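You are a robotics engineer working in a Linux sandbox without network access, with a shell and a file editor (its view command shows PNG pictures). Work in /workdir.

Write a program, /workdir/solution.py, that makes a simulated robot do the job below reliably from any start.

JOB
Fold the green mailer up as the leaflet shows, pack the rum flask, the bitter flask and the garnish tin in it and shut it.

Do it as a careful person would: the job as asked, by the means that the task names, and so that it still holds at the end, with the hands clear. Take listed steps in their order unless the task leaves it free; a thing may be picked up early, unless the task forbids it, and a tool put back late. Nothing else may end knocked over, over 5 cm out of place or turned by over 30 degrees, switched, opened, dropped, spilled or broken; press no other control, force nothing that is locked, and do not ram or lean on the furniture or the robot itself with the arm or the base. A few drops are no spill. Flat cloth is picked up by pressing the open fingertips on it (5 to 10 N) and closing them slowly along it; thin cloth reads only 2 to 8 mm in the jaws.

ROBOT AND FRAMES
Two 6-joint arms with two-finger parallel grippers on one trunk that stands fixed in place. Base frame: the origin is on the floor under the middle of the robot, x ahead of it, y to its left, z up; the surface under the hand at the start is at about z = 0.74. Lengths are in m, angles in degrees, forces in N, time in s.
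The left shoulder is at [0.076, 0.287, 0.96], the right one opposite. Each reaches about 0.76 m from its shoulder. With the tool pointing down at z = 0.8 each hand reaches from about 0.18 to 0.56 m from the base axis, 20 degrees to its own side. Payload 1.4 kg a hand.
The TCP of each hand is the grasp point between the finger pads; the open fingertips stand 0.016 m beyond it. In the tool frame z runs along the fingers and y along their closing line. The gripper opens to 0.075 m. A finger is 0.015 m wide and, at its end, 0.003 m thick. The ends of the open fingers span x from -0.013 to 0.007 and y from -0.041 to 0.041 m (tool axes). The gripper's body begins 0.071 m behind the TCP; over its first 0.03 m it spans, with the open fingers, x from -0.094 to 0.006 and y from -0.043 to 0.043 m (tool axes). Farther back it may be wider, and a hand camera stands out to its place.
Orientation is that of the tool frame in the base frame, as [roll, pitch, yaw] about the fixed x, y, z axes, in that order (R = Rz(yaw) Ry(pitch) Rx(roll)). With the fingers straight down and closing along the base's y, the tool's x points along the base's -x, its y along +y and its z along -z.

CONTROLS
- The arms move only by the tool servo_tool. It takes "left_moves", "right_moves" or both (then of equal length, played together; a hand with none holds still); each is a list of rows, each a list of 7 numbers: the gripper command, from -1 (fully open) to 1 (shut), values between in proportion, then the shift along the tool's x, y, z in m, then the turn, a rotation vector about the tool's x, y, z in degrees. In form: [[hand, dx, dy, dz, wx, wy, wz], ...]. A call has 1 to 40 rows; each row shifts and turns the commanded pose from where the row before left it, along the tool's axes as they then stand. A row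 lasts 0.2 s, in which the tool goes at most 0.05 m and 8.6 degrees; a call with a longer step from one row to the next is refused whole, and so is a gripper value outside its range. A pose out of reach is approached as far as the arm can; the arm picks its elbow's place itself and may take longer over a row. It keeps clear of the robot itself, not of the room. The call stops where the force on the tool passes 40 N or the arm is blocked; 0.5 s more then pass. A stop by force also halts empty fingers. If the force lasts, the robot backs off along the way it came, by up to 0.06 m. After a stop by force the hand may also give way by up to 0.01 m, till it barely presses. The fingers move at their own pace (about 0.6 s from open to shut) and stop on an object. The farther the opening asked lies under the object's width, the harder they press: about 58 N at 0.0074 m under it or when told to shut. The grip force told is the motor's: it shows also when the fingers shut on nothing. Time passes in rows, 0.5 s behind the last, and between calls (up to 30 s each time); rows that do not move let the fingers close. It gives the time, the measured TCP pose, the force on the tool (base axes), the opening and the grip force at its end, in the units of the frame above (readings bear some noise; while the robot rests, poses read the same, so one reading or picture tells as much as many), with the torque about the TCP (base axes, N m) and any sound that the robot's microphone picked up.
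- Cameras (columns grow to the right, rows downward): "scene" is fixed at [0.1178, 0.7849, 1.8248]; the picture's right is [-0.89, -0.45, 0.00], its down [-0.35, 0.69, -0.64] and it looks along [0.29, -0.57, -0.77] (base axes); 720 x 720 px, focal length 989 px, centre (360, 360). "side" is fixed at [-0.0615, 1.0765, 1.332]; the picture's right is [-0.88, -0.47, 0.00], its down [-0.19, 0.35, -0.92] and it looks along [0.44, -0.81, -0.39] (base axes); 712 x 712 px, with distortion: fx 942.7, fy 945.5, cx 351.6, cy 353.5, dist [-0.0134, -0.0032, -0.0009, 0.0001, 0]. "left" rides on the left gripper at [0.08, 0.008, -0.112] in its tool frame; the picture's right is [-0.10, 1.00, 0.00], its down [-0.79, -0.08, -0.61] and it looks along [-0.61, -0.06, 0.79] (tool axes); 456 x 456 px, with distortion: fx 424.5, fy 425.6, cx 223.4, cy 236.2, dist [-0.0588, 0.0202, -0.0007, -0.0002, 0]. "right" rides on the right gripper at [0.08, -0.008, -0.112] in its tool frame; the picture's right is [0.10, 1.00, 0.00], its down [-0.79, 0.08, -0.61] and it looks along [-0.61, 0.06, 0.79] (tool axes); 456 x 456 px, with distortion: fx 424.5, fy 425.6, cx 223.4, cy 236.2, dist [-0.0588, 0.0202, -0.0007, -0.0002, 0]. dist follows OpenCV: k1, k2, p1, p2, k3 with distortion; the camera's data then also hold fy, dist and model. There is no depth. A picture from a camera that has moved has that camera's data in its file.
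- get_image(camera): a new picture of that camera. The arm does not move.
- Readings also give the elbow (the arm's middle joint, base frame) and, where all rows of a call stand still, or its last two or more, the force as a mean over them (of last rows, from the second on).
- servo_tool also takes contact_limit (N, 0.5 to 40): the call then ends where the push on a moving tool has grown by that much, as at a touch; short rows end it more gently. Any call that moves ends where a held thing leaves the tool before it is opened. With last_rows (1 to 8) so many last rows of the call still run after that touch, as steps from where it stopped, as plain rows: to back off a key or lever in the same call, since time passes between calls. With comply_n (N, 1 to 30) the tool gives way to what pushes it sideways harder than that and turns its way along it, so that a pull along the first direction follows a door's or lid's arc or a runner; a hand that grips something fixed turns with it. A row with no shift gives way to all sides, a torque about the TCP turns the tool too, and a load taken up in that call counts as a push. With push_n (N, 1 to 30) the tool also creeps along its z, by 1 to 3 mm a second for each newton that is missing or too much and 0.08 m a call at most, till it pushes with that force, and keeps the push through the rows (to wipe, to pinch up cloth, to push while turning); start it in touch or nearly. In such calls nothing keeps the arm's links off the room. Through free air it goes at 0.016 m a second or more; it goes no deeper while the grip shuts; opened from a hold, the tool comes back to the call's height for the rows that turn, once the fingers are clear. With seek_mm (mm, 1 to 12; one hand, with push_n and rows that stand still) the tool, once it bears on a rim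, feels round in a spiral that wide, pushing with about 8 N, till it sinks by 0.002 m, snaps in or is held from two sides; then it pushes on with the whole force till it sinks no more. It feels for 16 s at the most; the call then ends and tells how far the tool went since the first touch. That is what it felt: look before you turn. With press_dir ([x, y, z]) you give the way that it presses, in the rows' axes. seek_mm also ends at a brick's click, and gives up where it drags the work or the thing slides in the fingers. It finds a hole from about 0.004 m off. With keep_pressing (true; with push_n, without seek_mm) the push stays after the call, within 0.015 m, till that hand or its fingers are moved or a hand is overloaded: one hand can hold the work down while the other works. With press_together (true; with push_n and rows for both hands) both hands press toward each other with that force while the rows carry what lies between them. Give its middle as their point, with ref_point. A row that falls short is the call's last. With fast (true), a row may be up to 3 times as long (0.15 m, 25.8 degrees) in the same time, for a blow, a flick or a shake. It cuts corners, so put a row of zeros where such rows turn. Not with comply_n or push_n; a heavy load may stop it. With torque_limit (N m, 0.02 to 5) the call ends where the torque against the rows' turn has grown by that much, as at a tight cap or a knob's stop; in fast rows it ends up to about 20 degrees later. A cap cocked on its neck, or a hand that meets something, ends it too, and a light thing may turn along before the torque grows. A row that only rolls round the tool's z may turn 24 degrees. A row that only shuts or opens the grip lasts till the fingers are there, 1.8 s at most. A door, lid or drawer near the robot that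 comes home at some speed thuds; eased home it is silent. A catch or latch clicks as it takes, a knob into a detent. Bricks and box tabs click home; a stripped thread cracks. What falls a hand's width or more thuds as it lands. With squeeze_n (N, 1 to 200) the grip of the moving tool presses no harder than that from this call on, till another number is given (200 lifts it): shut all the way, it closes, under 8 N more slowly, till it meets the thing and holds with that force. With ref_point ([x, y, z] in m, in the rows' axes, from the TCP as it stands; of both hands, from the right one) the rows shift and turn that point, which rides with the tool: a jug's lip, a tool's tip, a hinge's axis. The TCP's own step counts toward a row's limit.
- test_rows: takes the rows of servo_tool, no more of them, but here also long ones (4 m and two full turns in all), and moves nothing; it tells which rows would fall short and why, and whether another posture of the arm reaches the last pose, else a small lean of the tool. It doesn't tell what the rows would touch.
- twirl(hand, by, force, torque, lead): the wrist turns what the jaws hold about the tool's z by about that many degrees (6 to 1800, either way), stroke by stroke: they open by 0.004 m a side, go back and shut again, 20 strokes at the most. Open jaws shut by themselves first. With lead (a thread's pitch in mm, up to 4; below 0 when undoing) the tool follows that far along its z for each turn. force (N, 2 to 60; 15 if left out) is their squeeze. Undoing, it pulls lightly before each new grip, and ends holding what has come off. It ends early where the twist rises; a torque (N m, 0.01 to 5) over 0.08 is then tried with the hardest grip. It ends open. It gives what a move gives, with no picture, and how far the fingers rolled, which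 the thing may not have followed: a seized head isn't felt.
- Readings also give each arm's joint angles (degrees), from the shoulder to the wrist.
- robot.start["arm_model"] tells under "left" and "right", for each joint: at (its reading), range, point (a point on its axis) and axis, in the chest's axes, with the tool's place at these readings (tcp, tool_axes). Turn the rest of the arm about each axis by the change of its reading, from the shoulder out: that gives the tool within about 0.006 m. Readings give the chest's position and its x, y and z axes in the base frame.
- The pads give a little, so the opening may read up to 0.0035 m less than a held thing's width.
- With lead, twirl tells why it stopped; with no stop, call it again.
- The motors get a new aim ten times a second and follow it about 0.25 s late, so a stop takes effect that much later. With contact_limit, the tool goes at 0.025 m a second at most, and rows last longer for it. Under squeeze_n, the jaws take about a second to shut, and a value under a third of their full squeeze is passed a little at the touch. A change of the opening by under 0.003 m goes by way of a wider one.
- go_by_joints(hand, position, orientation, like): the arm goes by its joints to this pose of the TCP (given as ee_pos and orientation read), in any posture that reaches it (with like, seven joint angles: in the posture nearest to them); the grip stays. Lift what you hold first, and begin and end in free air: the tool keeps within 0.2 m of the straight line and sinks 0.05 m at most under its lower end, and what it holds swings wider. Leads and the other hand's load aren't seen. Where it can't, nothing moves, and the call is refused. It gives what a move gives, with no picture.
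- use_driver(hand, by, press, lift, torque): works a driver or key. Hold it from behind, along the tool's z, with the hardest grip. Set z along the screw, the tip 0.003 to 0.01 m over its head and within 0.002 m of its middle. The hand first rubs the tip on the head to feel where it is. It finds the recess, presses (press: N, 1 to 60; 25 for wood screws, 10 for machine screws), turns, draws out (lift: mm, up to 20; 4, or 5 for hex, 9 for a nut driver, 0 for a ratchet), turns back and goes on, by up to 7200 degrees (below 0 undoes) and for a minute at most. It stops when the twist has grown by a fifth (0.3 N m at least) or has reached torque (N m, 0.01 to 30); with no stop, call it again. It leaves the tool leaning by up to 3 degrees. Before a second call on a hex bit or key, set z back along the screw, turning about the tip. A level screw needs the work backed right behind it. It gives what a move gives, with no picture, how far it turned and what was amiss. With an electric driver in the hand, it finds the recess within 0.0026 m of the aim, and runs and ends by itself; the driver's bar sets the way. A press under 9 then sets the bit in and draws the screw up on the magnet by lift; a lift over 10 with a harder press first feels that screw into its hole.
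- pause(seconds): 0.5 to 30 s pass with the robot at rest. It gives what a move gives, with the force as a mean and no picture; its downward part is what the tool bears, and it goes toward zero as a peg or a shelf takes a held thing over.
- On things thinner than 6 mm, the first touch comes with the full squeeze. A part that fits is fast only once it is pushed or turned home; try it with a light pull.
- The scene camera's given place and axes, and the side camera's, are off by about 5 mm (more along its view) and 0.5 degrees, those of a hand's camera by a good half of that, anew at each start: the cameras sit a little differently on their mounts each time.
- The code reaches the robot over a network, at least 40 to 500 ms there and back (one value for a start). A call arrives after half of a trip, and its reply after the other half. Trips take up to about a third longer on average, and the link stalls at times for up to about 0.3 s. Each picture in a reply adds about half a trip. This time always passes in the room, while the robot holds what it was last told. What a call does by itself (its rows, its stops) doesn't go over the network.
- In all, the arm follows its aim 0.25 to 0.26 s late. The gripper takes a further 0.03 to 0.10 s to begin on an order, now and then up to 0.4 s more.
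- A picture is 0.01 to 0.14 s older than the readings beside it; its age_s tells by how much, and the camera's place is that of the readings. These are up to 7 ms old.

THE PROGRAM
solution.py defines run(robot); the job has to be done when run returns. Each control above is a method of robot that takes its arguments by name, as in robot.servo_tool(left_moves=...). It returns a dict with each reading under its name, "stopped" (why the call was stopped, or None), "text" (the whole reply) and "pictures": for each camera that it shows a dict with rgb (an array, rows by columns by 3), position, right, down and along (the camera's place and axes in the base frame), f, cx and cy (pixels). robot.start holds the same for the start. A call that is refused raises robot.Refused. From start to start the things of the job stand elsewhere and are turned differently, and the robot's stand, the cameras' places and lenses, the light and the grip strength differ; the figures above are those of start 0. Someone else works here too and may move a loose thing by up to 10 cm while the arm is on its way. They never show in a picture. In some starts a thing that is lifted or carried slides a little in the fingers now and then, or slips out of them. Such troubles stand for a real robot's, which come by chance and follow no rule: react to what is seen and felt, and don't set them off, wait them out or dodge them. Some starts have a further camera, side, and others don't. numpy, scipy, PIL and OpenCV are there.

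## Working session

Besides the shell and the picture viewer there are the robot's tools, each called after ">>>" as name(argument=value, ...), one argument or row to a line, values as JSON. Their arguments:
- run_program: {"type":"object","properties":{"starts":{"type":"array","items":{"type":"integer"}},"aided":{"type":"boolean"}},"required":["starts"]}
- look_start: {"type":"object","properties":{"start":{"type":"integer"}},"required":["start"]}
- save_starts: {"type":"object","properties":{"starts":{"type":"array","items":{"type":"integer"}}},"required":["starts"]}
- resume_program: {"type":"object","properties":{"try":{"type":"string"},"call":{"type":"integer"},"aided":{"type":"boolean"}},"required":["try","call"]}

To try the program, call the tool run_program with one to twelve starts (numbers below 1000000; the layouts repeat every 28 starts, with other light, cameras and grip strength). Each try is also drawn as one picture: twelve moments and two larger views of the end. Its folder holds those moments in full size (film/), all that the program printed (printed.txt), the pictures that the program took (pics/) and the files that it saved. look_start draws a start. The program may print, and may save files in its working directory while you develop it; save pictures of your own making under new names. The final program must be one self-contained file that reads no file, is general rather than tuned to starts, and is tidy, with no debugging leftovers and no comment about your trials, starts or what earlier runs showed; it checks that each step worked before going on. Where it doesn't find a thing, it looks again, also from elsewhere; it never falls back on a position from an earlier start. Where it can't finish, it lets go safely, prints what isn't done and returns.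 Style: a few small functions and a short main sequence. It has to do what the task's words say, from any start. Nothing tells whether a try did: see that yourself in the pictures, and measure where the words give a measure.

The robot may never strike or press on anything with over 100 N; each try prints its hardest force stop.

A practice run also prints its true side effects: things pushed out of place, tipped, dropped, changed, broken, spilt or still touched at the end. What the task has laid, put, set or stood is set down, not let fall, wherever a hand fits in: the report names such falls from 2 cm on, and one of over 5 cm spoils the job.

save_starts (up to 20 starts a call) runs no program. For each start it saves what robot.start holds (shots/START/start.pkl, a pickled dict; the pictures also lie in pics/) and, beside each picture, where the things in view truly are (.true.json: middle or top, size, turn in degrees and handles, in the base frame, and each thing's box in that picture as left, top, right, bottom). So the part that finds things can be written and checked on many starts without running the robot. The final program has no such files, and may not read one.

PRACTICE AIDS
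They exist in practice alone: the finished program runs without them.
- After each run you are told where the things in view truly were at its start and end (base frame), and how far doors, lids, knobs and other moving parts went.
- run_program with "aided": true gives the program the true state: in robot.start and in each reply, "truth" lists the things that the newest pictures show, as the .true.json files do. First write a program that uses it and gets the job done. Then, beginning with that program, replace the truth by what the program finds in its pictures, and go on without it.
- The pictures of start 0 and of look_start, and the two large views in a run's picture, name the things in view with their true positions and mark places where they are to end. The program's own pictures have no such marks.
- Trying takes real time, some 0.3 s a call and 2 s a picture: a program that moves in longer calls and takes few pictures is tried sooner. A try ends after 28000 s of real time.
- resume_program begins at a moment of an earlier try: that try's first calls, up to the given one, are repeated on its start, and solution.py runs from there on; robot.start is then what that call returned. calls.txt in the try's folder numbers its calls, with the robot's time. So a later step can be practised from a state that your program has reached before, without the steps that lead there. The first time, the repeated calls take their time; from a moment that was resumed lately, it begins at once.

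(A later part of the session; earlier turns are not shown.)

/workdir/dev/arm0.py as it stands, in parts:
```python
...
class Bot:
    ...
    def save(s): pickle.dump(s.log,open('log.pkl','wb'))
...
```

```bash
cd /workdir; cat dev/hold.py; cat dev/aid.py
```

```text
from eyes import *

BACK_PLACE = frame((0.42, 0.21, TABLE))
LAST_PLACE = frame((0.38, 0.16, TABLE), rot(Z, -60))
HAND, NAME = {-1: "left", 1: "right"}, {-1: "left ", 1: "right "}
Hold = namedtuple("Hold", "hand x side camera")
HOLDS = [Hold(hand, x, lean * np.cos(np.radians(camera)), camera)
         for hand, x, lean, camera in product(SIDE, (-35, 35), range(-20, 31, 10), (180, 0))]


def goods_edge(A, x):
    """How far to the left the goods reach on the near side of x."""
    outline = corners(((-23, 23), (-44, 0, 44), (0,)))
    return max([-1] + [p[1] for name, I in A.goods.items() for p in apply(middle(name, I), outline) if p[0] < x])


def side_place(A, s):
    """Where side s is worked on: as near to that side's arm as the goods leave room for the flat walls."""
    place = (0.4, np.clip(goods_edge(A, 0.56) + 0.29, 0.21, 0.255)) if s > 0 else (0.41, 0.16)
    return frame((*place, TABLE), rot(Z, -90))


def mirrored(s, angles):
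    """Hand angles given for the box's right side, for side s."""
    right, back, camera = angles
    return (right, back, camera) if s > 0 else (-right, back, -180 - camera)


def at(B, s, tip, angles, width=0.0, finger=None, push=0):
    """hand_at for side s (1: right, -1: left), given as for the right side, pushing down so many N."""
    m = np.array([s, 1, 1])
    return hand_at(B, m * tip, mirrored(s, angles), width, None if finger is None else m * finger, -Z * push)


def backed(spot, mm):
    """The hand drawn back along its fingers."""
    return Spot(spot.pose @ frame(-Z * mm / 1000), spot.width)


def shifted(spot, B, mm):
    return Spot(frame(B[:3, :3] @ mm / 1000) @ spot.pose, spot.width)


def raised(spot, mm):
    return shifted(spot, np.eye(4), Z * mm)


def closed(spot, width=0):
    return spot._replace(width=width)


def between(keys, t):
    """The row of keys {t: values} at t."""
    ts = sorted(keys)
    return np.array([np.interp(t, ts, column) for column in np.array([keys[k] for k in ts], float).T])


def about(point, axis, deg):
    p = np.asarray(point) / 1000
    return frame(p, rot(axis, deg)) @ frame(-p)


def comfort(hold, *spots):
    return min(10, room(hold.hand, *spots)) - abs(hold.side) / 10 - 3 * (hold.hand == "right")


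def confirm(A, *loose):
    """Looks again before a hand goes in; a mailer that lies elsewhere now calls for a new approach."""
    before = A.B
    A.look(*loose)
    if not near(before, A.B):
        raise Bump("the mailer has moved")


def near(B, goal, mm=12):
    return (abs(gap(B, goal)) < (4, 4, 4, mm, mm, mm)).all()


def nip(B, hold, fold, depth, spare=0, push=0):
    """The hand astride the front wall at that fold: its edge on the outer finger, the inner fingertip on its face."""
    width = (depth * np.cos(np.radians(fold)) + CARD) / np.sin(np.radians(fold))
    edge = on_panel("front", {"front": fold}, hold.x, -119.4, CARD / 2)
    return hand_at(B, edge - (0, spare / 2, depth), (hold.side, 0, hold.camera), min(75, width + spare), -Y, -Z * push)


def bite(fold):
    return min(26, 63 * np.sin(np.radians(fold)) - 4)


def upright(B, hold, depth=22, push=0):
    tip = on_panel("front", {"front": 88}, hold.x, depth - 119.4)
    return hand_at(B, tip, (hold.side, -2, hold.camera), push=-Z * push)


def pinch(A, hold, force):
    """Takes the creased front wall between the fingers, stands it up and presses the base on the table with it."""
    hand, fold = hold.hand, A.folds["front"]
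    A.travel(hand, raised(nip(A.B, hold, fold, bite(fold), 22), 55))
    confirm(A, "front")
    fold = min(A.folds["front"], 88)
    astride = lambda a, spare, push=0: nip(A.B, hold, a, bite(fold), spare, push)
    A.go(hand, raised(astride(fold, 22), 30))
    A.go(hand, astride(fold, 22), step=12, settle=1)
    A.go(hand, *[astride(fold, spare) for spare in (15, 8, 2)], settle=1, squeeze_n=24)
    if fold < 56:
        A.go(hand, *[astride(a, -1, 8) for a in np.arange(fold, 58, 2)], step=4)
    way = [astride(a, -1, 8) for a in np.arange(max(fold, 60), 85, 4)]
    A.go(hand, *way, closed(astride(88, -1, 8)), step=4, settle=4, squeeze_n=200)
    if not 1.2 < A.width(hand) < 7:
        raise Bump("the front wall is not between the fingers")
    A.hold, A.folds["front"] = hold, 88
    for _ in range(4):
        z = A.tip(hand, A.B)[2]
        A.go(hand, upright(A.B, hold, 64.3 - z, 14), step=8, settle=1)
        if A.tip(hand, A.B)[2] > z - 3:
            break
    A.go(hand, upright(A.B, hold, 64.3 - z, force), step=8)
    A.look()


def release(A):
    """Opens any hand that holds the front wall, giving way as the wall springs back."""
    if not A.hold:
        return
    x, _, z = A.tip(A.hold.hand, A.B)
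    hold, depth, rest = A.hold._replace(x=x), max(8, 64 - z), 85 if A.folds["right outer"] > 45 else 48
    way = [nip(A.B, hold, a, depth, 1) for a in np.arange(88, rest, -8)]
    A.go(hold.hand, *way, nip(A.B, hold, rest, depth, 24), step=8, settle=2)
    A.go(hold.hand, raised(A.spot[hold.hand], 65))
    A.hold, A.folds["front"] = None, rest
    A.look("front")


def route(A, goal):
    """Places that take the mailer to the goal in a bow that keeps it off the robot, the goods and the far side."""
    outline, turn = rims(np.eye(4), A.folds)[0][::4], gap(A.B, goal)[2]
    goods = np.array([I[:2, 3] for I in A.goods.values()] + [(0, 0)])

    def trespass(way):
        points = np.vstack([apply(B, outline) for B in way])[:, :2]
        deep = np.c_[0.18 - points[:, 0], points[:, 0] - 0.68, 0.09 - norm(points[:, None] - goods, axis=2)]
        return (np.maximum(deep, 0) ** 2).sum() + 0.02 * (np.diff([B[:2, 3] for B in way], axis=0) ** 2).sum()
    return min(([frame(A.B[:3, 3] + (goal - A.B)[:3, 3] * t + np.r_[bow, 0] * np.sin(np.pi * t), rot(Z, turn * t) @ A.B[:3, :3])
                 for t in np.linspace(0, 1, 13)] for bow in product((-0.09, -0.06, -0.03, 0, 0.03, 0.06), (0, 0.04, 0.08))),
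               key=trespass)


def leg(hold, way):
    """As much of the way as that hold's arm can go, with room to let go of the wall."""
    for i, B in enumerate(way):
        if room(hold.hand, upright(B, hold), nip(B, hold, 40, 22, 24), raised(upright(B, hold), 50)) < 2.5:
            return way[:i]
    return way


def bring(A, goal):
    """Slides the mailer to the goal by its front wall, with a new hold wherever an arm's reach ends."""
    recoil = 13 if A.folds["back"] < 15 else 5 * (A.folds["right outer"] < 45)
    aim = goal @ frame(-Y * recoil / 1000)
    for slack in (12, 12, 12, 14, 16, 18, 20):
        if near(A.B, goal, slack):
            return
        if not A.hold:
            way = route(A, aim)
            hold = max(HOLDS, key=lambda hold: (len(leg(hold, way)), comfort(hold, *[upright(B, hold) for B in way[::4]])))
            park(A, OTHER[hold.hand])
            pinch(A, hold, 3)
        hand, way = A.hold.hand, leg(A.hold, route(A, aim)) or [A.B]
        park(A, OTHER[hand])
        grasp, A.B = inv(A.B) @ A.pose(hand), way[-1]
        A.go(hand, *[raised(Spot(B @ grasp, 0), 4) for B in way], Spot(A.B @ grasp, 0), step=15, turn=6, settle=1)
        release(A)
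    raise Trouble("the mailer cannot be brought into reach")


def steady(A, place, s, force):
    """Has the mailer at that place, held down on the table by its front wall with the hand of side s."""
    bring(A, place)
    hold = Hold(HAND[s], 45 * s, 30 * s, 90 * s - 90)
    if A.hold != hold:
        release(A)
        park(A, *SIDE)
        pinch(A, hold, force)


def slide(A, mm):
    """Slides the held mailer to its right, and holds it down again."""
    if mm:
        hand, held = A.hold.hand, A.spot[A.hold.hand]
        goal = shifted(held, A.B, X * mm)._replace(load=held.load)
        A.go(hand, raised(held, 4), raised(goal, 4), goal, step=12, settle=1)
        A.B = A.B @ frame(X * mm / 1000)


def pin(A, hand, spot):
    """Presses the shut fingertips on the card; spot(z, push) gives the hand's place."""
    A.go(hand, spot(14, 0))
    A.go(hand, spot(0, 0), step=5, settle=1)
    A.go(hand, spot(CARD, 20), step=8, settle=1)


def unpin(A, hand):
    A.go(hand, raised(A.spot[hand], 0), step=10)
    A.go(hand, raised(A.spot[hand], 45))
from eyes import *
import eyes,goods,pickle,os,glob,sys
import warnings;warnings.simplefilter('ignore')
np.set_printoptions(suppress=True,linewidth=200)
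NAMES={'front':'front wall','back':'back wall','lid':'lid','flap':'tuck flap'}
for s in('left ','right '): NAMES.update({s+'front ear':s+'front ear',s+'back ear':s+'back ear',s+'wing':s+'lid wing',s+'outer':s+'outer wall',s+'top':s+'wall top',s+'inner':s+'inner wall'})
def dry(r): return type(r).__name__=='Dry'
def things(truth): return {t['name']:t for t in truth or []}
def true_folds(truth):
    t=things(truth); return {k:t['green mailer '+v]['now'] for k,v in NAMES.items() if 'green mailer '+v in t}
def true_box(truth,full=False):
    t=things(truth);f=true_folds(truth);F=panel_frames(f);P=[];Q=[];
    if len([n for n in f if PANELS[n][0]=='base'])+('green mailer' in t)<2: return None
    if 'green mailer' in t: P.append([0,0,1.4]);Q.append(t['green mailer']['centre'])
    for n in f:
        par,pt,out,poly=PANELS[n];p=par
        while p!='base' and p in f: p=PANELS[p][0]
        if p!='base': continue
        poly=np.array(poly);P.append(apply(F[n],[*(poly.min(0)+poly.max(0))/2,0]));Q.append(t['green mailer '+NAMES[n]]['centre'])
    full=full and len(P)>3 and np.linalg.svd(P-np.mean(P,0))[1][1]>25
    P=np.array(P)/1000;Q=np.array(Q);p,q=P-P.mean(0),Q-Q.mean(0)
    if full:
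        R=Rotation.align_vectors(q,p)[0].as_matrix();return frame(Q.mean(0)-R@P.mean(0),R)
    R=rot(Z,np.degrees(np.arctan2((p[:,0]*q[:,1]-p[:,1]*q[:,0]).sum(),(p[:,:2]*q[:,:2]).sum())))
    return frame([*(Q.mean(0)-R@P.mean(0))[:2],TABLE],R)
def short(n): return n.replace('left ','l').replace('right ','r').replace(' ear','E').replace('front','fr').replace('back','bk')
def nums(v,k=0): return ' '.join(('%.*f'%(k,x)).replace('-0','0') if round(x,k)==0 else '%.*f'%(k,x) for x in v)
def truth_of(A): return getattr(A.robot,'truth',None)
def log(*a):
    with open('log.txt','a') as g: print(*a,file=g)
def where():
    f,o=sys._getframe(),[]
    while f:
        if os.path.basename(f.f_code.co_filename) in('hold.py','fold.py','pack.py','solution.py','exp.py','main.py') and f.f_code.co_name not in('run','persist','confirm','<lambda>','go'): o.append('%s:%d'%(f.f_code.co_name,f.f_lineno))
        f=f.f_back
    return '' if not o else '<'.join(o[:2]) if o[0].split(':')[0] in('hover','pin','unpin','reach_behind_lid') else o[0]
def states(f):
    out=[]
    with open(f,'rb') as g:
        try:
            while True: out.append(pickle.load(g))
        except EOFError: return out
def recall(run,call,start='*'):
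    return [v for v in states(glob.glob('/workdir/runs/%03d_start%s/state.pkl'%(run,start))[0]) if v['calls']<=call][-1]|{'calls':call}
class Logged:
    def __init__(s,robot): s.r=robot;s.start=robot.start;s.Refused=robot.Refused;s.truth=robot.start.get('truth');s.told={};s.fresh={}
    def __getattr__(s,n):
        def f(**k):
            A=s.A
            with open('state.pkl','ab') as g: pickle.dump({k:v for k,v in A.__dict__.items() if k not in('robot','last','lens','seen')}|{'truth':s.truth,'next':n,'where':where(),'last':{k:v for k,v in A.last.items() if k not in('pictures','truth')}},g)
            r=getattr(s.r,n)(**k);A.calls+=1
            if n!='get_image': s.fresh={}
            s.fresh.update(things(r.get('truth')));s.truth=list(s.fresh.values())
            if n=='servo_tool' and hasattr(A,'W'): A.last=r;s.rep([h for h in SIDE if h+'_moves' in k],r)
            return r
        return f
    def rep(s,hands,r):
        A=s.A;B=A.B;T=true_box(s.truth,True);o=['#%d'%A.calls,where()]
        for h in hands: o.append('%s[%s]e[%s]F[%s]w%.1f'%(h[0],nums(A.tip(h,B)),nums(A.tip(h,B)-apply(inv(B)@A.spot[h].pose,TIP)*1000),nums(B[:3,:3].T@r[h+'_wrist_force']),A.width(h)))
        for n,v in true_folds(s.truth).items():
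            if abs(v-s.told.get(n,0))>1.5: s.told[n]=v;o.append('%s=%.0f'%(short(n),v))
        if T is not None:
            D=gap(B,A.W@T)
            if abs(D[3:]).max()>2.5 or abs(D[:3]).max()>1.5: o.append('box[%s|%s]'%(nums(D[3:]),nums(D[:3])))
        o+=[l[:170].upper() for l in r['text'].split('\n') if 'heard' in l or 'short by' in l]+[r['stopped'] or '']
        log(*o)
def watch(A,fix):
    plain=Bench.look
    def look(A,*loose):
        want=dict(A.folds);plain(A,*loose);tr=truth_of(A);T=true_box(tr);f=true_folds(tr);S=A.seen
        o=['  look',where(),'v%d n%d sh%.2f'%(len(S.poses),S.count,S.share)]
        if T is not None:
            D=gap(A.W@T,A.B)[[3,4,2]];o.append('err[%s]'%nums(D,1))
            if fix and(abs(D)>(4,4,2)).any(): A.B=A.W@T;o.append('FIXB')
        for n in want:
            if n in loose or n in('back','lid') and want['back']>15 or abs(f.get(n,want[n])-want[n])>4:
                o.append('%s%s:%.0f>%.0f(%.0f)/%s'%('' if n in loose or n in('back','lid') else '!',short(n),want[n],S.folds[n],S.spread.get(n,0),'%.0f'%f[n] if n in f else '?'))
                if fix and n in f and abs(f[n]-A.folds[n])>6: A.folds[n]=f[n];o.append('FIX')
        log(*o)
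    Bench.look=look
def setup(robot,resume=None,fix=False):
    if dry(robot): return robot.arms()
    L=Logged(robot);A=Bench.__new__(Bench);eyes.print=goods.print=log
    if resume:
        t=robot.start.get('clock') or robot.start['taken'];p=robot.start['left_ee_pos']
        st=min((v|{'file':f} for f in glob.glob('/workdir/runs/%03d_start*/state.pkl'%resume) for v in states(f)[::-1] if v['next']!='servo_tool'),key=lambda v:abs(v['last']['clock']-t)*.0001+norm(np.subtract(v['last']['left_ee_pos'],p))+norm(np.subtract(v['last']['right_ee_pos'],robot.start['right_ee_pos'])))
        ff=st.pop('file');A.__dict__.update(st);A.robot=L;A.last=robot.start;log('resume at',st['calls'],st['where'])
        import viz;P=viz.start(0)['pictures'];A.lens={h:make_view(P[h],A.mount[h],hand_parts(np.eye(4),75),None) for h in SIDE};L.A=A
        P=viz.start(int(ff[ff.index('start')+5:].split('/')[0])%28)['pictures'];A.lens['scene']=make_view(P['scene'],A.scene,[],None)
    else:
        A.__init__(L);A.calls=0;L.A=A;calibrate(A);T=true_box(truth_of(A));A.W=np.eye(4) if T is None else A.B@inv(T);log('world',gap(np.eye(4),A.W).round(1),A.last['clock'])
        A.jaws('left',75,0)
    watch(A,fix);return A

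def drive(robot,resume=None,fix=False,stop=99,stage=None,before=None,skip=()):
    import main,pack,hold
    main.print=lambda *a:(print(*a),log(*a))
    A=setup(robot,resume,fix)
    if not resume: A.stage=1
    if stage is not None: A.stage=stage
    if before: before(A)
    try:
        while A.stage<min(stop,len(main.JOBS)):
            if A.stage in skip: A.stage+=1;continue
            A.last=A.robot.pause(seconds=.5);log('== stage',A.stage,main.JOBS[A.stage][0],'call',A.calls,'t %.0f'%A.last['clock'])
            main.persist(A,*main.JOBS[A.stage]);A.stage+=1
    except Trouble as e: main.print('TROUBLE',A.stage,e)
    A.last=A.robot.pause(seconds=.5);log('== end',A.stage,'call',A.calls);return A

def layout(robot):
    import viz
    t=things(robot.start.get('truth'));p=np.array(robot.start['right_ee_pos'])
    return min(range(28),key=lambda i:sum(norm(np.subtract(v['centre'],t[n]['centre'])) if n in t else .01 for n,v in viz.truth(i).items() if n in('green mailer',*GOODS)))
```

```bash
cd /workdir; cat dev/core.py dev/eyes.py
```

```text
import re
from collections import namedtuple
from contextlib import suppress
from itertools import product
import numpy as np
from model import *
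TIP = np.array([0.002, 0, 0.016])
OTHER = {"left": "right", "right": "left"}
FINGER = np.array([(x, y, z) for z, xs, ys in ((18, (-7, 8), (-1, 6)), (-46, (-91, 8), (-1, 23)), (-66, (-91, 8), (-1, 23)))
                   for x in xs for y in ys])
HAND_PARTS = [((-96, 9), (-62, 62), (-62, -80)), ((-78, -10), (-34, 34), (-75, -200)), ((-14, 100), (-24, 24), (-102, -138))]
LINKS = {1: ((-45, 45), (-50, 50), (-40, 300)), 2: ((-45, 285), (-50, 50), (-40, 100)), 3: ((-35, 95), (-42, 42), (-110, 35))}


def hand_parts(T, width):
    """The corners of convex pieces that enclose a hand at T."""
    pieces = [(FINGER + Y * width / 2) * (1, s, 1) for s in (1, -1)] + [list(product(*box)) for box in HAND_PARTS]
    return [apply(T, np.array(corners) / 1000) for corners in pieces]


def arm_parts(hand, T, width):
    links = chain(hand, joints(hand, T))
    return hand_parts(T, width) + [apply(links[i], np.array(list(product(*box))) / 1000) for i, box in LINKS.items()]


def lowest(T):
    return np.vstack(hand_parts(T, 40))[:, 2].min()


def clearance(T, points):
    """Millimetres between the hand at T and the nearest of the points."""
    hull = np.sort(HAND_PARTS + [((-10, 8), (-45, 45), (-20, 18)), ((-91, 8), (-60, 60), (-66, -20))])
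    p = apply(inv(T), points)[:, None] * 1000
    return norm(np.maximum(np.maximum(hull[..., 0] - p, p - hull[..., 1]), 0), axis=2).min()


def room(hand, *spots):
    """The least that is left to a joint's limit (degrees), to the trunk or to the table (mm) at these spots."""
    body = np.vstack([part for spot in spots for part in hand_parts(spot.pose, 0)[2:]])
    return min(1000 * np.maximum(body[:, 0] - 0.16, body[:, 2] - 0.853).min(), 1000 * (body[:, 2].min() - TABLE),
               *(margin(hand, spot.pose) for spot in spots))


def attitude(right, back, camera):
    """A hand that points down with its camera toward that bearing, then leans to the box's right and back."""
    return rot(X, -back) @ rot(Y, right) @ rot(Z, camera) @ np.diag([1.0, -1, -1])


Spot = namedtuple("Spot", "pose width load", defaults=(np.zeros(6),))
STIFFNESS = np.array([260, 320, 260, 23, 14, 12.0])


def hand_at(B, tip, angles, width=0.0, finger=None, push=(0, 0, 0)):
    """The hand with its fingertips, or the one toward `finger`, at tip (mm, box frame B), pushing so many N."""
    R = attitude(*angles)
    side = 0 if finger is None else np.sign(R[:, 1] @ finger)
    arm = R @ (TIP + Y * side * width / 2000)
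    load = np.r_[B[:3, :3] @ push, B[:3, :3] @ np.cross(arm, push)]
    return Spot(B @ frame(np.asarray(tip) / 1000 - arm, R), width, load)


def on_panel(name, folds, x, y, under=0.0):
    """Where the flat blank's point (x, y) lies at these folds; `under` mm off the middle, to its underside."""
    return apply(panel_frames(folds)[name], (x, y, -under))


def eased(hand, T, slack=2.0):
    """Pose T, tilted about the fingertips by as little as it takes to bring it within the arm's reach."""
    tip = apply(T, TIP)
    turns = [frame(tip, rot(k * a, 1.5)) @ frame(-tip) for a in (X, Y, Z) for k in (1, -1)]
    for _ in range(25):
        if margin(hand, T) >= slack:
            break
        T = max((turn @ T for turn in turns), key=lambda U: margin(hand, U))
    return T


class Trouble(Exception):
    """A step cannot be done."""


class Bump(Trouble):
    """A move ended early: the hand met something or lost what it held."""


class Arms:
    """Both arms: keeps the commanded poses and corrects them by the measured errors of the arms' roots and joints."""

    def __init__(self, robot):
        self.robot, self.last, self.clicks = robot, robot.start, 0
        self.root, self.offsets = {h: np.eye(4) for h in SIDE}, {h: np.zeros(6) for h in SIDE}
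        self.aim = {h: self.reading(h) for h in SIDE}
        self.spot = {h: Spot(self.aim[h], 0) for h in SIDE}
        self.grip = {h: min(75.0, self.width(h)) if self.last[h + "_finger_force"] < 5 else 0.0 for h in SIDE}

    def reading(self, hand):
        R = Rotation.from_euler("xyz", self.last[hand + "_orientation"], degrees=True).as_matrix()
        return frame(self.last[hand + "_ee_pos"], R)

    def width(self, hand):
        return self.last[hand + "_gripper_width"] * 1000

    def to_aim(self, hand, T, load=np.zeros(6)):
        T = eased(hand, inv(self.root[hand]) @ T)
        if margin(hand, T) < 0:
            raise Trouble("the %s arm cannot reach %s" % (hand, T[:3, 3].round(2)))
        q = joints(hand, T)
        give = np.degrees(jacobian(hand, q, T[:3, 3]).T @ load / STIFFNESS)
        return eased(hand, forward(hand, q - self.offsets[hand] - flex(hand, q) + give), 0.5)

    def from_aim(self, hand, T):
        q = joints(hand, T)
        return self.root[hand] @ forward(hand, q + self.offsets[hand] + flex(hand, q))

    def pose(self, hand):
        return self.from_aim(hand, self.reading(hand))

    def tip(self, hand, B):
        return apply(np.linalg.inv(B) @ self.pose(hand), TIP) * 1000

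    def rows_to(self, hand, spot, step, turn):
        """The rows of a straight move to the spot: at most step mm and turn degrees each, less where the arm would sway."""
        T, R = self.to_aim(hand, spot.pose, spot.load), self.aim[hand][:3, :3]
        d, w = T[:3, 3] - self.aim[hand][:3, 3], turn_of(R.T @ T[:3, :3])
        bent, more = sorted(joints(hand, U)[2] for U in (T, self.aim[hand]))
        n, rows = 1 + int(max(norm(d) * 1000 / step, norm(w) / turn, (more - bent) * (58 - bent) / 55)), []
        for opening in np.linspace(self.grip[hand], spot.width, n + 1)[1:]:
            rows.append([float(v) for v in (np.clip(1 - opening / 37.5, -1, 1), *(R.T @ d / n), *(w / n))])
            R = R @ Rotation.from_rotvec(w / n, degrees=True).as_matrix()
        self.aim[hand], self.grip[hand], self.spot[hand] = T, spot.width, spot
        return rows

    def take_stock(self, *hands):
        """Sets the commanded poses, which are unknown after a move that fell short, to where the hands are."""
        for hand in hands:
            self.aim[hand], told = self.reading(hand), self.last
            with suppress(self.robot.Refused):
                for _ in range(3):
                    self.last = self.robot.go_by_joints(hand=hand, position=told[hand + "_ee_pos"],
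                                                        orientation=told[hand + "_orientation"], like=told[hand + "_joint angles"])
                    if not self.last["stopped"]:
                        break

    def go(self, hand, *spots, step=30, turn=8.0, settle=0, **options):
        """Takes the hand through the spots and rests for `settle` rows. Card may slide in fingers that are not shut."""
        shut, other = self.grip[hand] == 0 and not any(spot.width for spot in spots), OTHER[hand]
        rows = [(k, row) for k, spot in enumerate(spots) for row in self.rows_to(hand, spot, step, turn)]
        rows += [(len(spots) - 1, rows[-1][1][:1] + [0.0] * 6)] * settle
        short = False
        for i in range(0, len(rows), 40):
            self.last = self.robot.servo_tool(**{hand + "_moves": [row for _, row in rows[i:i + 40]]}, **options)
            self.clicks += self.last["text"].count("click")
            short, stopped = short or "short by" in self.last["text"], self.last["stopped"]
            if stopped:
                self.take_stock(*SIDE)
                if shut or "left the tool" not in stopped:
                    raise Bump(stopped)
                if self.spot[other].load.any():
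                    self.go(other, self.spot[other], step=8)
                number = re.search(r"row (\d+)", stopped)
                k = rows[min(i + int(number[1]) - 1, len(rows) - 1) if number else i][0]
                self.grip[hand] = spots[k].width
                return self.go(hand, *spots[k:], step=step, turn=turn, settle=settle, **options)
        if short:
            self.take_stock(hand)
            if norm(gap(spots[-1].pose, self.pose(hand))[3:]) > 15:
                raise Bump("an arm fell short of its aim")

    def jaws(self, hand, width, rows=3, **options):
        self.go(hand, self.spot[hand]._replace(width=width), settle=rows, **options)
from goods import *

FLAT = dict.fromkeys(PANELS, 0.0)
WIDE, NARROW = (40, 40, 30, 20, 12, 8, 5, 3, 3, 3), (16, 12, 8, 5, 3, 3)
ROOM = {"left": ((0.16, -0.14, 0.795), (0.62, 0.58, 2)), "right": ((0.16, -0.39, 0.795), (0.62, 0.31, 2))}
PARKS = {"left": [(bearing, 0.27, 20) for bearing in (45, 60, 75, 90)], "right": [(7, 0.24, 30)]}
JOINT_PLAY = np.array([0.08, 0.07, 0.05, 0.15, 0.15, 0.15])
ARM_ERRORS = [0.8, 0.6, 0.6, 3, 3, 3] + [0.3, 0.3, 0.3, 3, 3, 3] + [15, 6, 4]


class Bench(Arms):
    """The arms, their cameras, and what is known of the mailer: its place B and its fold angles."""

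    def __init__(self, robot):
        super().__init__(robot)
        pictures = robot.start["pictures"]
        self.told_mount = {h: inv(self.reading(h)) @ camera_pose(pictures[h]) for h in SIDE}
        self.mount, self.scene = dict(self.told_mount), camera_pose(pictures["scene"])
        self.lens = {h: make_view(pictures[h], self.mount[h], hand_parts(np.eye(4), 75), None) for h in SIDE}
        self.lens["scene"] = make_view(pictures["scene"], self.scene, [], None)
        self.B, self.folds = frame((0.45, 0.1, TABLE)), dict(FLAT)
        self.hold, self.goods, self.eyes, self.packed, self.doubted = None, {}, {}, [], np.zeros(3)

    def travel(self, hand, goal, **options):
        """Goes through free air to the goal by the joints, without dipping, and in a bow where the mailer is in the way."""
        ends = [self.from_aim(hand, T) for T in (self.aim[hand], self.to_aim(hand, goal.pose))]
        a, b = [joints(hand, inv(self.root[hand]) @ T) for T in ends]
        shares = np.linspace(0, 1, 2 + int(abs(b - a).max() / 5))[1:-1]
        poses = [self.root[hand] @ forward(hand, a + (b - a) * t) for t in shares]
        floors = np.interp(shares, (0, 1), [lowest(T) for T in ends])
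        outline, width = rims(self.B, self.folds)[0][::3], min(self.grip[hand], goal.width)

        def way(bow):
            return [Spot(frame(Z * max(0, floor - lowest(T)) + np.multiply(bow, np.sin(np.pi * t))) @ T, width)
                    for T, floor, t in zip(poses, floors, shares)]

        def risk(bow):
            return 300 * norm(bow) + sum(max(0, 25 - clearance(s.pose, outline), 12 - 3 * room(hand, s)) ** 2 for s in way(bow))
        bow = min(product((0, -0.03, -0.06, -0.1), (0,), (0, 0.04, 0.08)), key=risk)
        self.go(hand, *way(bow), goal, step=48, turn=8.4, **options)

    def view(self, camera, noise):
        picture = self.robot.get_image(camera=camera)["pictures"][camera]
        hands, pose = {h: self.pose(h) for h in SIDE}, self.scene
        if camera in SIDE:
            hands[camera] = self.from_aim(camera, camera_pose(picture) @ inv(self.told_mount[camera]))
            pose = hands[camera] @ self.mount[camera]
        return make_view(picture, pose, [p for h in SIDE for p in arm_parts(h, hands[h], self.width(h))], noise)

    def sees(self, hand, T, outline):
        """How many points of the mailer's silhouette the hand's camera would see from pose T."""
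        return in_sight(self.lens[hand]._replace(pose=T @ self.mount[hand]), outline)

    def look(self, *loose):
        """Measures anew where the mailer lies and how far the folds named stand up."""
        outline = rims(self.B, self.folds)[0]
        if self.folds["back"] > 15:
            loose = sorted({*loose, "back", "lid"})
        views = [self.view("scene", (0.1, 1.5))] + [self.view(h, (0.5, 2) if self.spot[h].load.any() else (0.2, 1))
                                                    for h in SIDE if self.sees(h, self.pose(h), outline) > 25]
        slack = {"place": 8, "yaw": 3, **{name: 12 if name in loose else 1.5 for name in self.folds if name != "base"}}
        seen = fit(views, self.B, self.folds, slack, NARROW)
        if seen.share < 0.6:
            tries = [fit(views, B, self.folds, slack, WIDE) for B in (self.B, search(views[0], self.B, self.folds, 75))]
            seen = max(seen, *tries, key=lambda f: cover(views, f.B, f.folds))
        for name in loose:
            others = [{**seen.folds, name: a} for a in range(-45, 130, 12)]
            folds = max(others, key=lambda f: cover(views, seen.B, f) - abs(f[name] - seen.folds[name]) / 100)
            if cover(views, seen.B, folds) > cover(views, seen.B, seen.folds) + 4:
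                seen = fit(views, seen.B, folds, slack, NARROW)
        self.seen = seen  #D
        if seen.share < 0.4:
            raise Bump("the mailer is not clearly in view")
        self.B = seen.B
        self.folds.update({name: seen.folds[name] for name in loose})


def park(A, *hands, goods=False):
    """Takes these hands aside, to where the cameras together see most of the mailer and, if asked, of the goods."""
    def aside(hand, bearing, radius, lean):
        place = (0.06, 0.3 * SIDE[hand], 0.94) + radius * rot(Z, bearing) @ X
        x, y, _ = apply(A.B, 0.04 * Y) - place
        heading = np.clip(np.degrees(np.arctan2(y, x)), bearing - 112, bearing + 112)
        return eased(hand, frame(place, rot(Z, heading) @ attitude(-lean, 0, 180)), 4)

    def worth(hand, T):
        scene = masked(A.lens["scene"], arm_parts(hand, T, 75))
        shown = sum(shows(scene, apply(I, corners(BODY))) for I in A.goods.values())
        return A.sees(hand, T, outline) + 1.3 * in_sight(scene, outline) + 100 * goods * shown
    outline = rims(A.B, A.folds)[0]
    for hand in hands:
        T = max((aside(hand, *numbers) for numbers in PARKS[hand]), key=lambda T: worth(hand, T))
        if norm(gap(T, A.spot[hand].pose)) > 8:
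            A.travel(hand, Spot(T, 75))


def viewpoints(A, hand, B, count=12):
    """Poses in postures as unlike as can be, from which that hand's camera sees much of the blank's outline."""
    away = unit([*(B[:2, 3] - (0.06, 0.3 * SIDE[hand])), 0])
    outline, poses = rims(B, FLAT)[0], []
    for *angles, height, short in product(range(-45, 46, 15), range(-40, 31, 14), range(-190, 11, 50), (0.1, 0.2), (0, 0.12)):
        R = rot(Z, np.degrees(np.arctan2(-away[0], away[1]))) @ attitude(*angles)
        sight, eye = R @ (-0.5, 0, 0.87), R @ (0.08, 0, -0.112)
        T = frame(apply(B, 0.05 * Y) - short * away - eye + sight * (height + eye[2]) / sight[2], R)
        if sight[2] < -0.6 and margin(hand, T) > 6 and joints(hand, T)[2] > 42:
            corners, (low, high) = np.vstack(hand_parts(T, 75)), ROOM[hand]
            if ((low < corners) & (corners < high)).all() and A.sees(hand, T, outline) > 110:
                poses.append(T)
    qs = np.array([joints(hand, T) for T in poses]).reshape(-1, 6)
    apart, chosen = norm((qs[:, None] - qs) * (2, 2, 2, 1, 1, 0.5), axis=2), [0][:len(poses)]
    while len(chosen) < min(count, len(poses)):
        chosen.append(apart[chosen].min(0).argmax())
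    return [poses[i] for i in sorted(chosen, key=lambda i: qs[i, 5])]


def find_blank(A):
    """Finds the flat blank in the scene picture, clearing the view with the left arm if need be."""
    for bearing in (None, 90, -50):
        if bearing:
            A.travel("left", Spot(frame((0.06, 0.3, 0.97), rot(Z, bearing)) @ frame(0.27 * X, attitude(0, 0, 180)), 75))
        view = A.view("scene", (0.5, 5))
        seen = fit([view], search(view, A.B, FLAT, 180), FLAT, {"place": 30, "yaw": 5}, WIDE)
        if seen.share > 0.85 and seen.count > 200:
            A.B = seen.B
            return seen
    raise Trouble("the flat mailer is not in view")


def survey(A, hand, B):
    """Looks at the blank from many sides; gives the joint readings, where the camera truly was, and the weights."""
    shots = []
    for T in viewpoints(A, hand, B):
        A.travel(hand, Spot(T, 75), settle=3)
        view = A.view(hand, (9, 30))
        seen = fit([view], B, FLAT, {"place": 0.01, "yaw": 0.01}, WIDE)
        q, eye = joints(hand, view.pose @ inv(A.mount[hand])), seen.poses[0]
        if seen.share > 0.85 and seen.count > 60:
            J = jacobian(hand, q, eye[:3, 3]) * JOINT_PLAY
            J = np.vstack([eye[:3, :3].T @ J[3:], eye[:3, :3].T @ np.radians(J[:3]) * 1000])
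            weights = np.linalg.cholesky(inv(inv(seen.information) / 4 + J @ J.T)).T
            shots.append((hand, q, inv(B) @ eye, weights))
    park(A, hand)
    return shots


def adjust(A, B, shots):
    """Fits the blank's place, the trunk's lean and each arm's joint offsets, camera mount and root to the shots."""
    def errors(x):
        A.B = B @ nudge(np.r_[0, 0, x[:3], 0])
        trunk = frame(0.96 * Z) @ nudge(np.r_[x[3], x[4] - 0.83, 0, 0, 0, 0]) @ frame(-0.96 * Z)
        for h, y in zip(SIDE, x[5:].reshape(2, 15)):
            A.offsets[h], A.mount[h], A.root[h] = y[:6], A.told_mount[h] @ nudge(y[6:12]), trunk @ frame(y[12:] / 1000)
        misses = [weights @ gap(A.B @ eye, A.root[h] @ forward(h, q + A.offsets[h]) @ A.mount[h]) for h, q, eye, weights in shots]
        return np.r_[np.ravel(misses), x / np.r_[1, 25, 25, 0.3, 0.3, ARM_ERRORS, ARM_ERRORS]]
    x = least_squares(errors, least_squares(errors, np.zeros(35), max_nfev=8).x, loss="soft_l1", f_scale=2, max_nfev=8).x
    print('adjust', x[:5].round(1), x[5:20].round(1), x[20:].round(1), 'rms', errors(x).std().round(2))  #D
    return np.median(abs(errors(x)))


def calibrate(A):
    """Measures the arms' and the cameras' errors against the flat blank, which must lie still meanwhile."""
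    A.take_stock(*SIDE)
    start = A.pose("right")
    A.go("right", Spot(frame(Y * max(0, -0.35 - start[1, 3])) @ start, 75), step=48)
    park(A, "right")
    for _ in range(3):
        before = find_blank(A)
        shots = [survey(A, h, before.B) for h in SIDE]
        view = A.view("scene", (0.02, 0.2))._replace(pose=before.poses[0])
        after = fit([view], before.B, FLAT, {"place": 30, "yaw": 5}, WIDE)
        print('moved', gap(before.B, after.B).round(1), round(after.share, 2), after.count, [len(s) for s in shots])  #D
        if after.share > 0.8 and norm(gap(before.B, after.B) * (4, 4, 4, 1, 1, 1)) < 4 and min(map(len, shots)) >= 5:
            if adjust(A, before.B, sum(shots, [])) < 1.5:
                A.scene = A.B @ inv(before.B) @ before.poses[0]
                return True
    raise Trouble("the cameras could not be matched with the arms")
```

```bash
cd /workdir; cat > /tmp/sheet.py <<'E'
import sys,glob,os
from PIL import Image,ImageDraw
run,cam,lo,hi,out=sys.argv[1],sys.argv[2],int(sys.argv[3]),int(sys.argv[4]),sys.argv[5]
box=tuple(map(int,sys.argv[6].split(','))) if len(sys.argv)>6 else None
fs=[f for f in sorted(glob.glob(f'/workdir/runs/{run}/pics/*_{cam}.png')) if lo<=int(os.path.basename(f)[:3])<=hi]
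W=320;n=5;S=Image.new('RGB',(W*n,W*((len(fs)+n-1)//n)))
for i,f in enumerate(fs):
    im=Image.open(f).convert('RGB')
    if box: im=im.crop(box)
    im=im.resize((W,W)).point(lambda v:255*(v/255)**0.6);ImageDraw.Draw(im).text((4,4),os.path.basename(f),fill=(255,0,0));S.paste(im,(W*(i%n),W*(i//n)))
S.save(out)
E
for s in 243 244 233 229; do echo $s; ls runs/080_start$s/pics/*.png | tail -n 60 | xargs -n1 basename | tr '\n' ' ' | sed 's/.png//g'; echo; done
python3 /tmp/sheet.py 080_start244 scene 440 999 /tmp/a244.png 330,200,650,520; python3 /tmp/sheet.py 080_start243 scene 500 999 /tmp/a243.png 330,200,650,520
```

```text
243
486_left 487_right 489_scene 490_right 491_scene 492_left 493_right 495_right 506_scene 507_right 508_scene 509_left 510_right 512_right 523_scene 524_right 530_scene 531_right 537_scene 538_right 545_scene 546_right 552_scene 553_right 559_scene 560_right 561_scene 562_left 563_right 565_right 576_scene 577_left 578_right 591_scene 592_left 593_right 594_scene 595_left 596_right 609_scene 610_left 611_right 612_scene 613_left 614_right 627_scene 628_left 629_right 630_scene 631_left 632_right 645_scene 646_left 647_right 648_scene 649_left 650_right 663_scene 664_left 665_right 
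244
448_right 450_scene 451_right 453_scene 454_right 455_scene 456_left 458_right 469_scene 470_right 472_scene 473_right 475_scene 476_right 478_scene 479_right 480_scene 481_left 483_right 494_scene 495_right 497_scene 498_right 500_scene 501_right 503_scene 504_right 505_scene 506_left 508_right 519_scene 520_left 521_right 534_scene 535_left 536_right 537_scene 538_left 539_right 552_scene 553_left 554_right 555_scene 556_left 557_right 570_scene 571_left 572_right 573_scene 574_left 575_right 588_scene 589_left 590_right 591_scene 592_left 593_right 606_scene 607_left 608_right 
233
419_scene 420_left 421_right 424_scene 425_left 426_right 433_scene 434_left 435_right 439_scene 440_left 441_right 443_scene 444_right 445_scene 446_left 447_right 449_right 460_scene 461_right 462_scene 463_left 464_right 466_right 477_scene 478_right 479_scene 480_left 481_right 483_right 494_scene 495_left 496_right 514_scene 515_left 516_right 517_scene 518_left 519_right 535_scene 536_left 537_right 538_scene 539_left 540_right 555_scene 556_left 557_right 558_scene 559_left 560_right 576_scene 577_left 578_right 579_scene 580_left 581_right 594_scene 595_left 596_right 
229
476_scene 477_right 478_scene 479_left 480_right 482_right 493_scene 494_left 495_right 508_scene 509_left 510_right 511_scene 512_left 513_right 526_scene 527_left 528_right 529_scene 530_left 531_right 541_scene 542_left 543_right 544_scene 545_left 546_right 556_scene 557_left 558_right 567_scene 568_right 569_scene 570_right 580_scene 581_left 582_right 594_scene 595_right 596_scene 597_left 598_right 605_scene 606_left 607_right 608_scene 609_left 610_right 617_scene 618_left 619_right 620_scene 621_left 622_right 632_scene 633_left 634_right 641_scene 642_left 643_right 
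```

View /workdir/runs/080_start244/film.png

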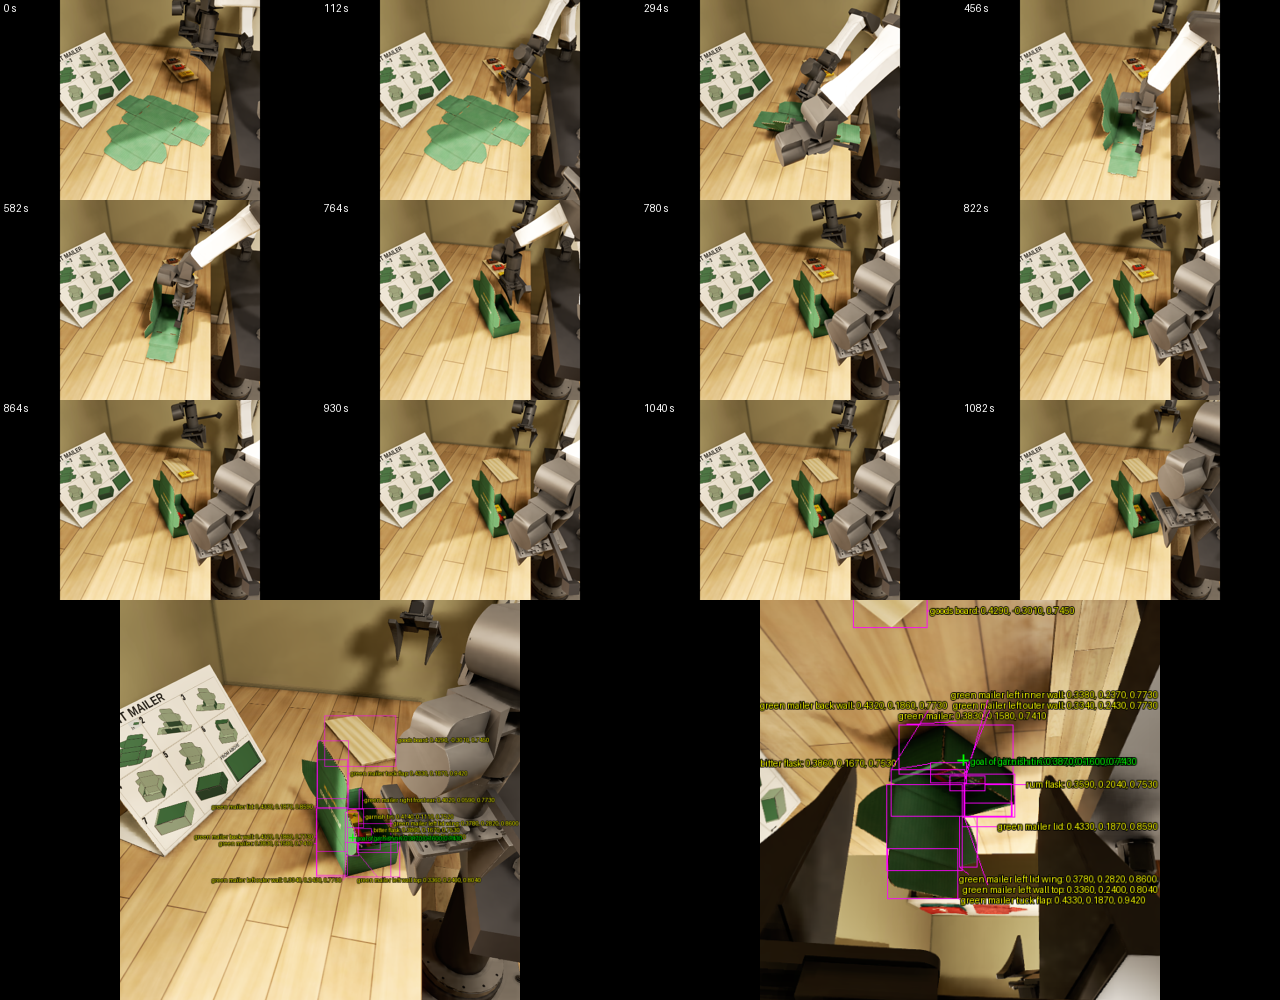

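View /workdir/runs/080_start243/film.png

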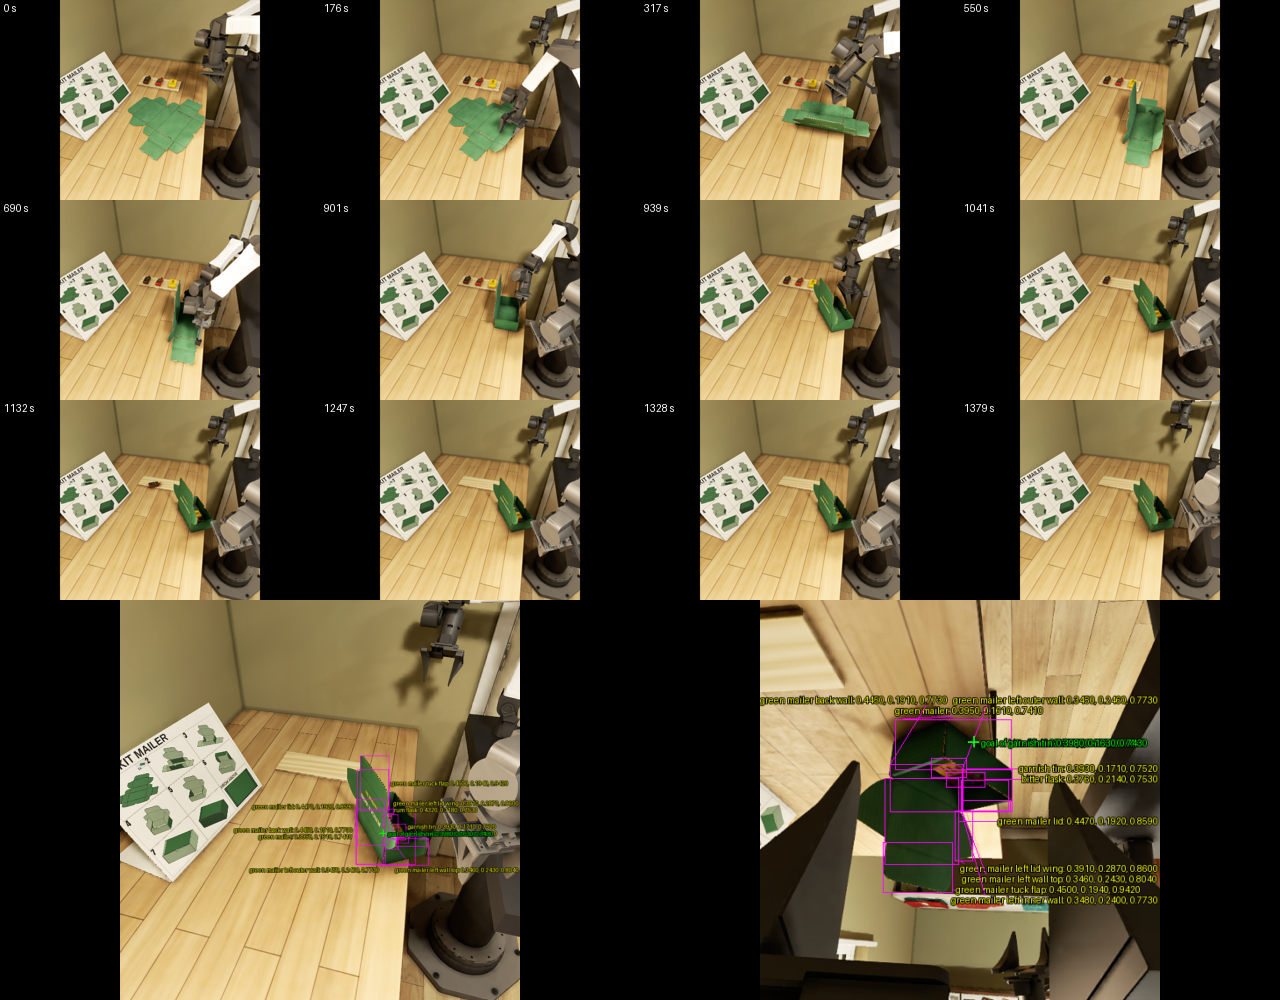

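```bash
cd /workdir; python3 - <<'E'
from PIL import Image,ImageDraw
rows=[('244',['519_scene','534_scene','521_right','536_right','554_right']),('243',['576_scene','591_scene','578_right','593_right','611_right']),('233',['494_scene','514_scene','496_right','516_right','537_right']),('229',['493_scene','508_scene','495_right','510_right','528_right'])]
W=340;S=Image.new('RGB',(W*5,W*4))
for j,(s,fs) in enumerate(rows):
    for i,f in enumerate(fs):
        im=Image.open(f'runs/080_start{s}/pics/{f}.png').convert('RGB')
        if 'scene' in f: im=im.crop((300,220,620,540))
        im=im.resize((W,W)).point(lambda v:255*(v/255)**0.6);ImageDraw.Draw(im).text((4,4),s+' '+f,fill=(255,0,0));S.paste(im,(W*i,W*j))
S.save('/tmp/a.png')
E
grep -h "fold_wing" runs/079_start*/log.txt | grep look | cut -c1-200
```

```text
  look fold_wing:275 v3 n652 sh0.82 err[-0.2 2.2 0.7] bk:83>83(1)/84 lid:1>3(1)/-0 flap:-0>1(2)/1 !lwing:0>1(1)/19 rwing:92>105(3)/?
  look fold_wing:275 v3 n585 sh0.87 err[0.7 4.2 0.7] bk:83>86(1)/? lid:3>-0(1)/? flap:30>8(2)/? lwing:92>98(2)/96 !router:94>92(1)/90 !rtop:94>94(1)/82 !rinner:93>93(1)/98
  look fold_wing:275 v3 n808 sh0.88 err[1.0 0.6 0.2] bk:91>90(1)/89 lid:-3>-2(1)/-0 flap:-4>-6(2)/-4 !lbkE:97>97(2)/90 rwing:92>85(4)/?
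  look fold_wing:275 v3 n836 sh0.92 err[1.9 0.4 0.7] bk:91>90(0)/89 lid:-3>0(1)/2 flap:30>4(2)/4 !lbkE:97>97(2)/90 lwing:92>100(2)/98
  look fold_wing:275 v3 n644 sh0.95 err[0.7 1.5 0.6] bk:86>88(1)/87 lid:1>-3(1)/-0 flap:-2>0(3)/-1 !lbkE:97>97(1)/90 rwing:92>91(7)/?
  look fold_wing:275 v3 n587 sh0.89 err[1.4 1.9 0.7] bk:89>86(1)/87 lid:-4>2(1)/1 flap:30>7(4)/4 !lbkE:97>97(1)/90 lwing:92>98(2)/99
  look fold_wing:275 v3 n904 sh0.89 err[2.4 -0.7 -0.2] bk:91>90(1)/88 lid:-4>-4(1)/-0 flap:-2>-2(1)/-2 !ltop:85>85(1)/92 rwing:92>79(4)/?
  look fold_wing:275 v3 n869 sh0.94 err[1.8 -0.8 0.6] bk:90>89(0)/88 lid:-4>-1(1)/2 flap:30>5(1)/4 lwing:92>97(2)/96 !ltop:85>85(1)/92
  look fold_wing:275 v3 n680 sh0.93 err[0.7 1.5 0.3] bk:89>88(0)/? lid:-1>-2(1)/-0 flap:-3>-4(5)/-2 !lbkE:94>94(1)/90 rwing:92>97(8)/?
  look fold_wing:275 v3 n619 sh0.92 err[0.8 1.6 0.7] bk:89>88(0)/87 lid:-3>0(1)/1 flap:30>13(7)/4 !lbkE:94>94(1)/90 lwing:92>97(2)/97
  look fold_wing:275 v3 n678 sh0.76 err[3.4 -0.7 0.5] bk:88>94(1)/? lid:-5>-13(1)/? flap:-5>-4(1)/? !lbkE:96>96(2)/90 !lwing:0>1(1)/17 !ltop:85>85(1)/91 rwing:92>105(3)/? !router:99>99(1)/90
  look fold_wing:275 v3 n679 sh0.89 err[1.2 0.5 0.3] bk:94>86(1)/? lid:-13>1(1)/? flap:30>2(2)/? !lbkE:96>96(1)/90 lwing:92>99(2)/96 !ltop:85>85(1)/90 !router:99>98(1)/90
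  look fold_wing:275 v3 n826 sh0.90 err[0.7 1.9 0.4] bk:88>88(0)/87 lid:-0>-2(1)/-1 flap:-4>-5(1)/-3 !lbkE:94>94(1)/90 !ltop:86>87(1)/93 rwing:92>97(4)/?
  look fold_wing:275 v3 n813 sh0.87 err[0.0 2.2 1.0] bk:89>89(0)/87 lid:-3>-1(1)/2 flap:30>3(1)/4 !lbkE:94>94(2)/90 lwing:92>99(2)/98 !ltop:86>87(1)/93
```

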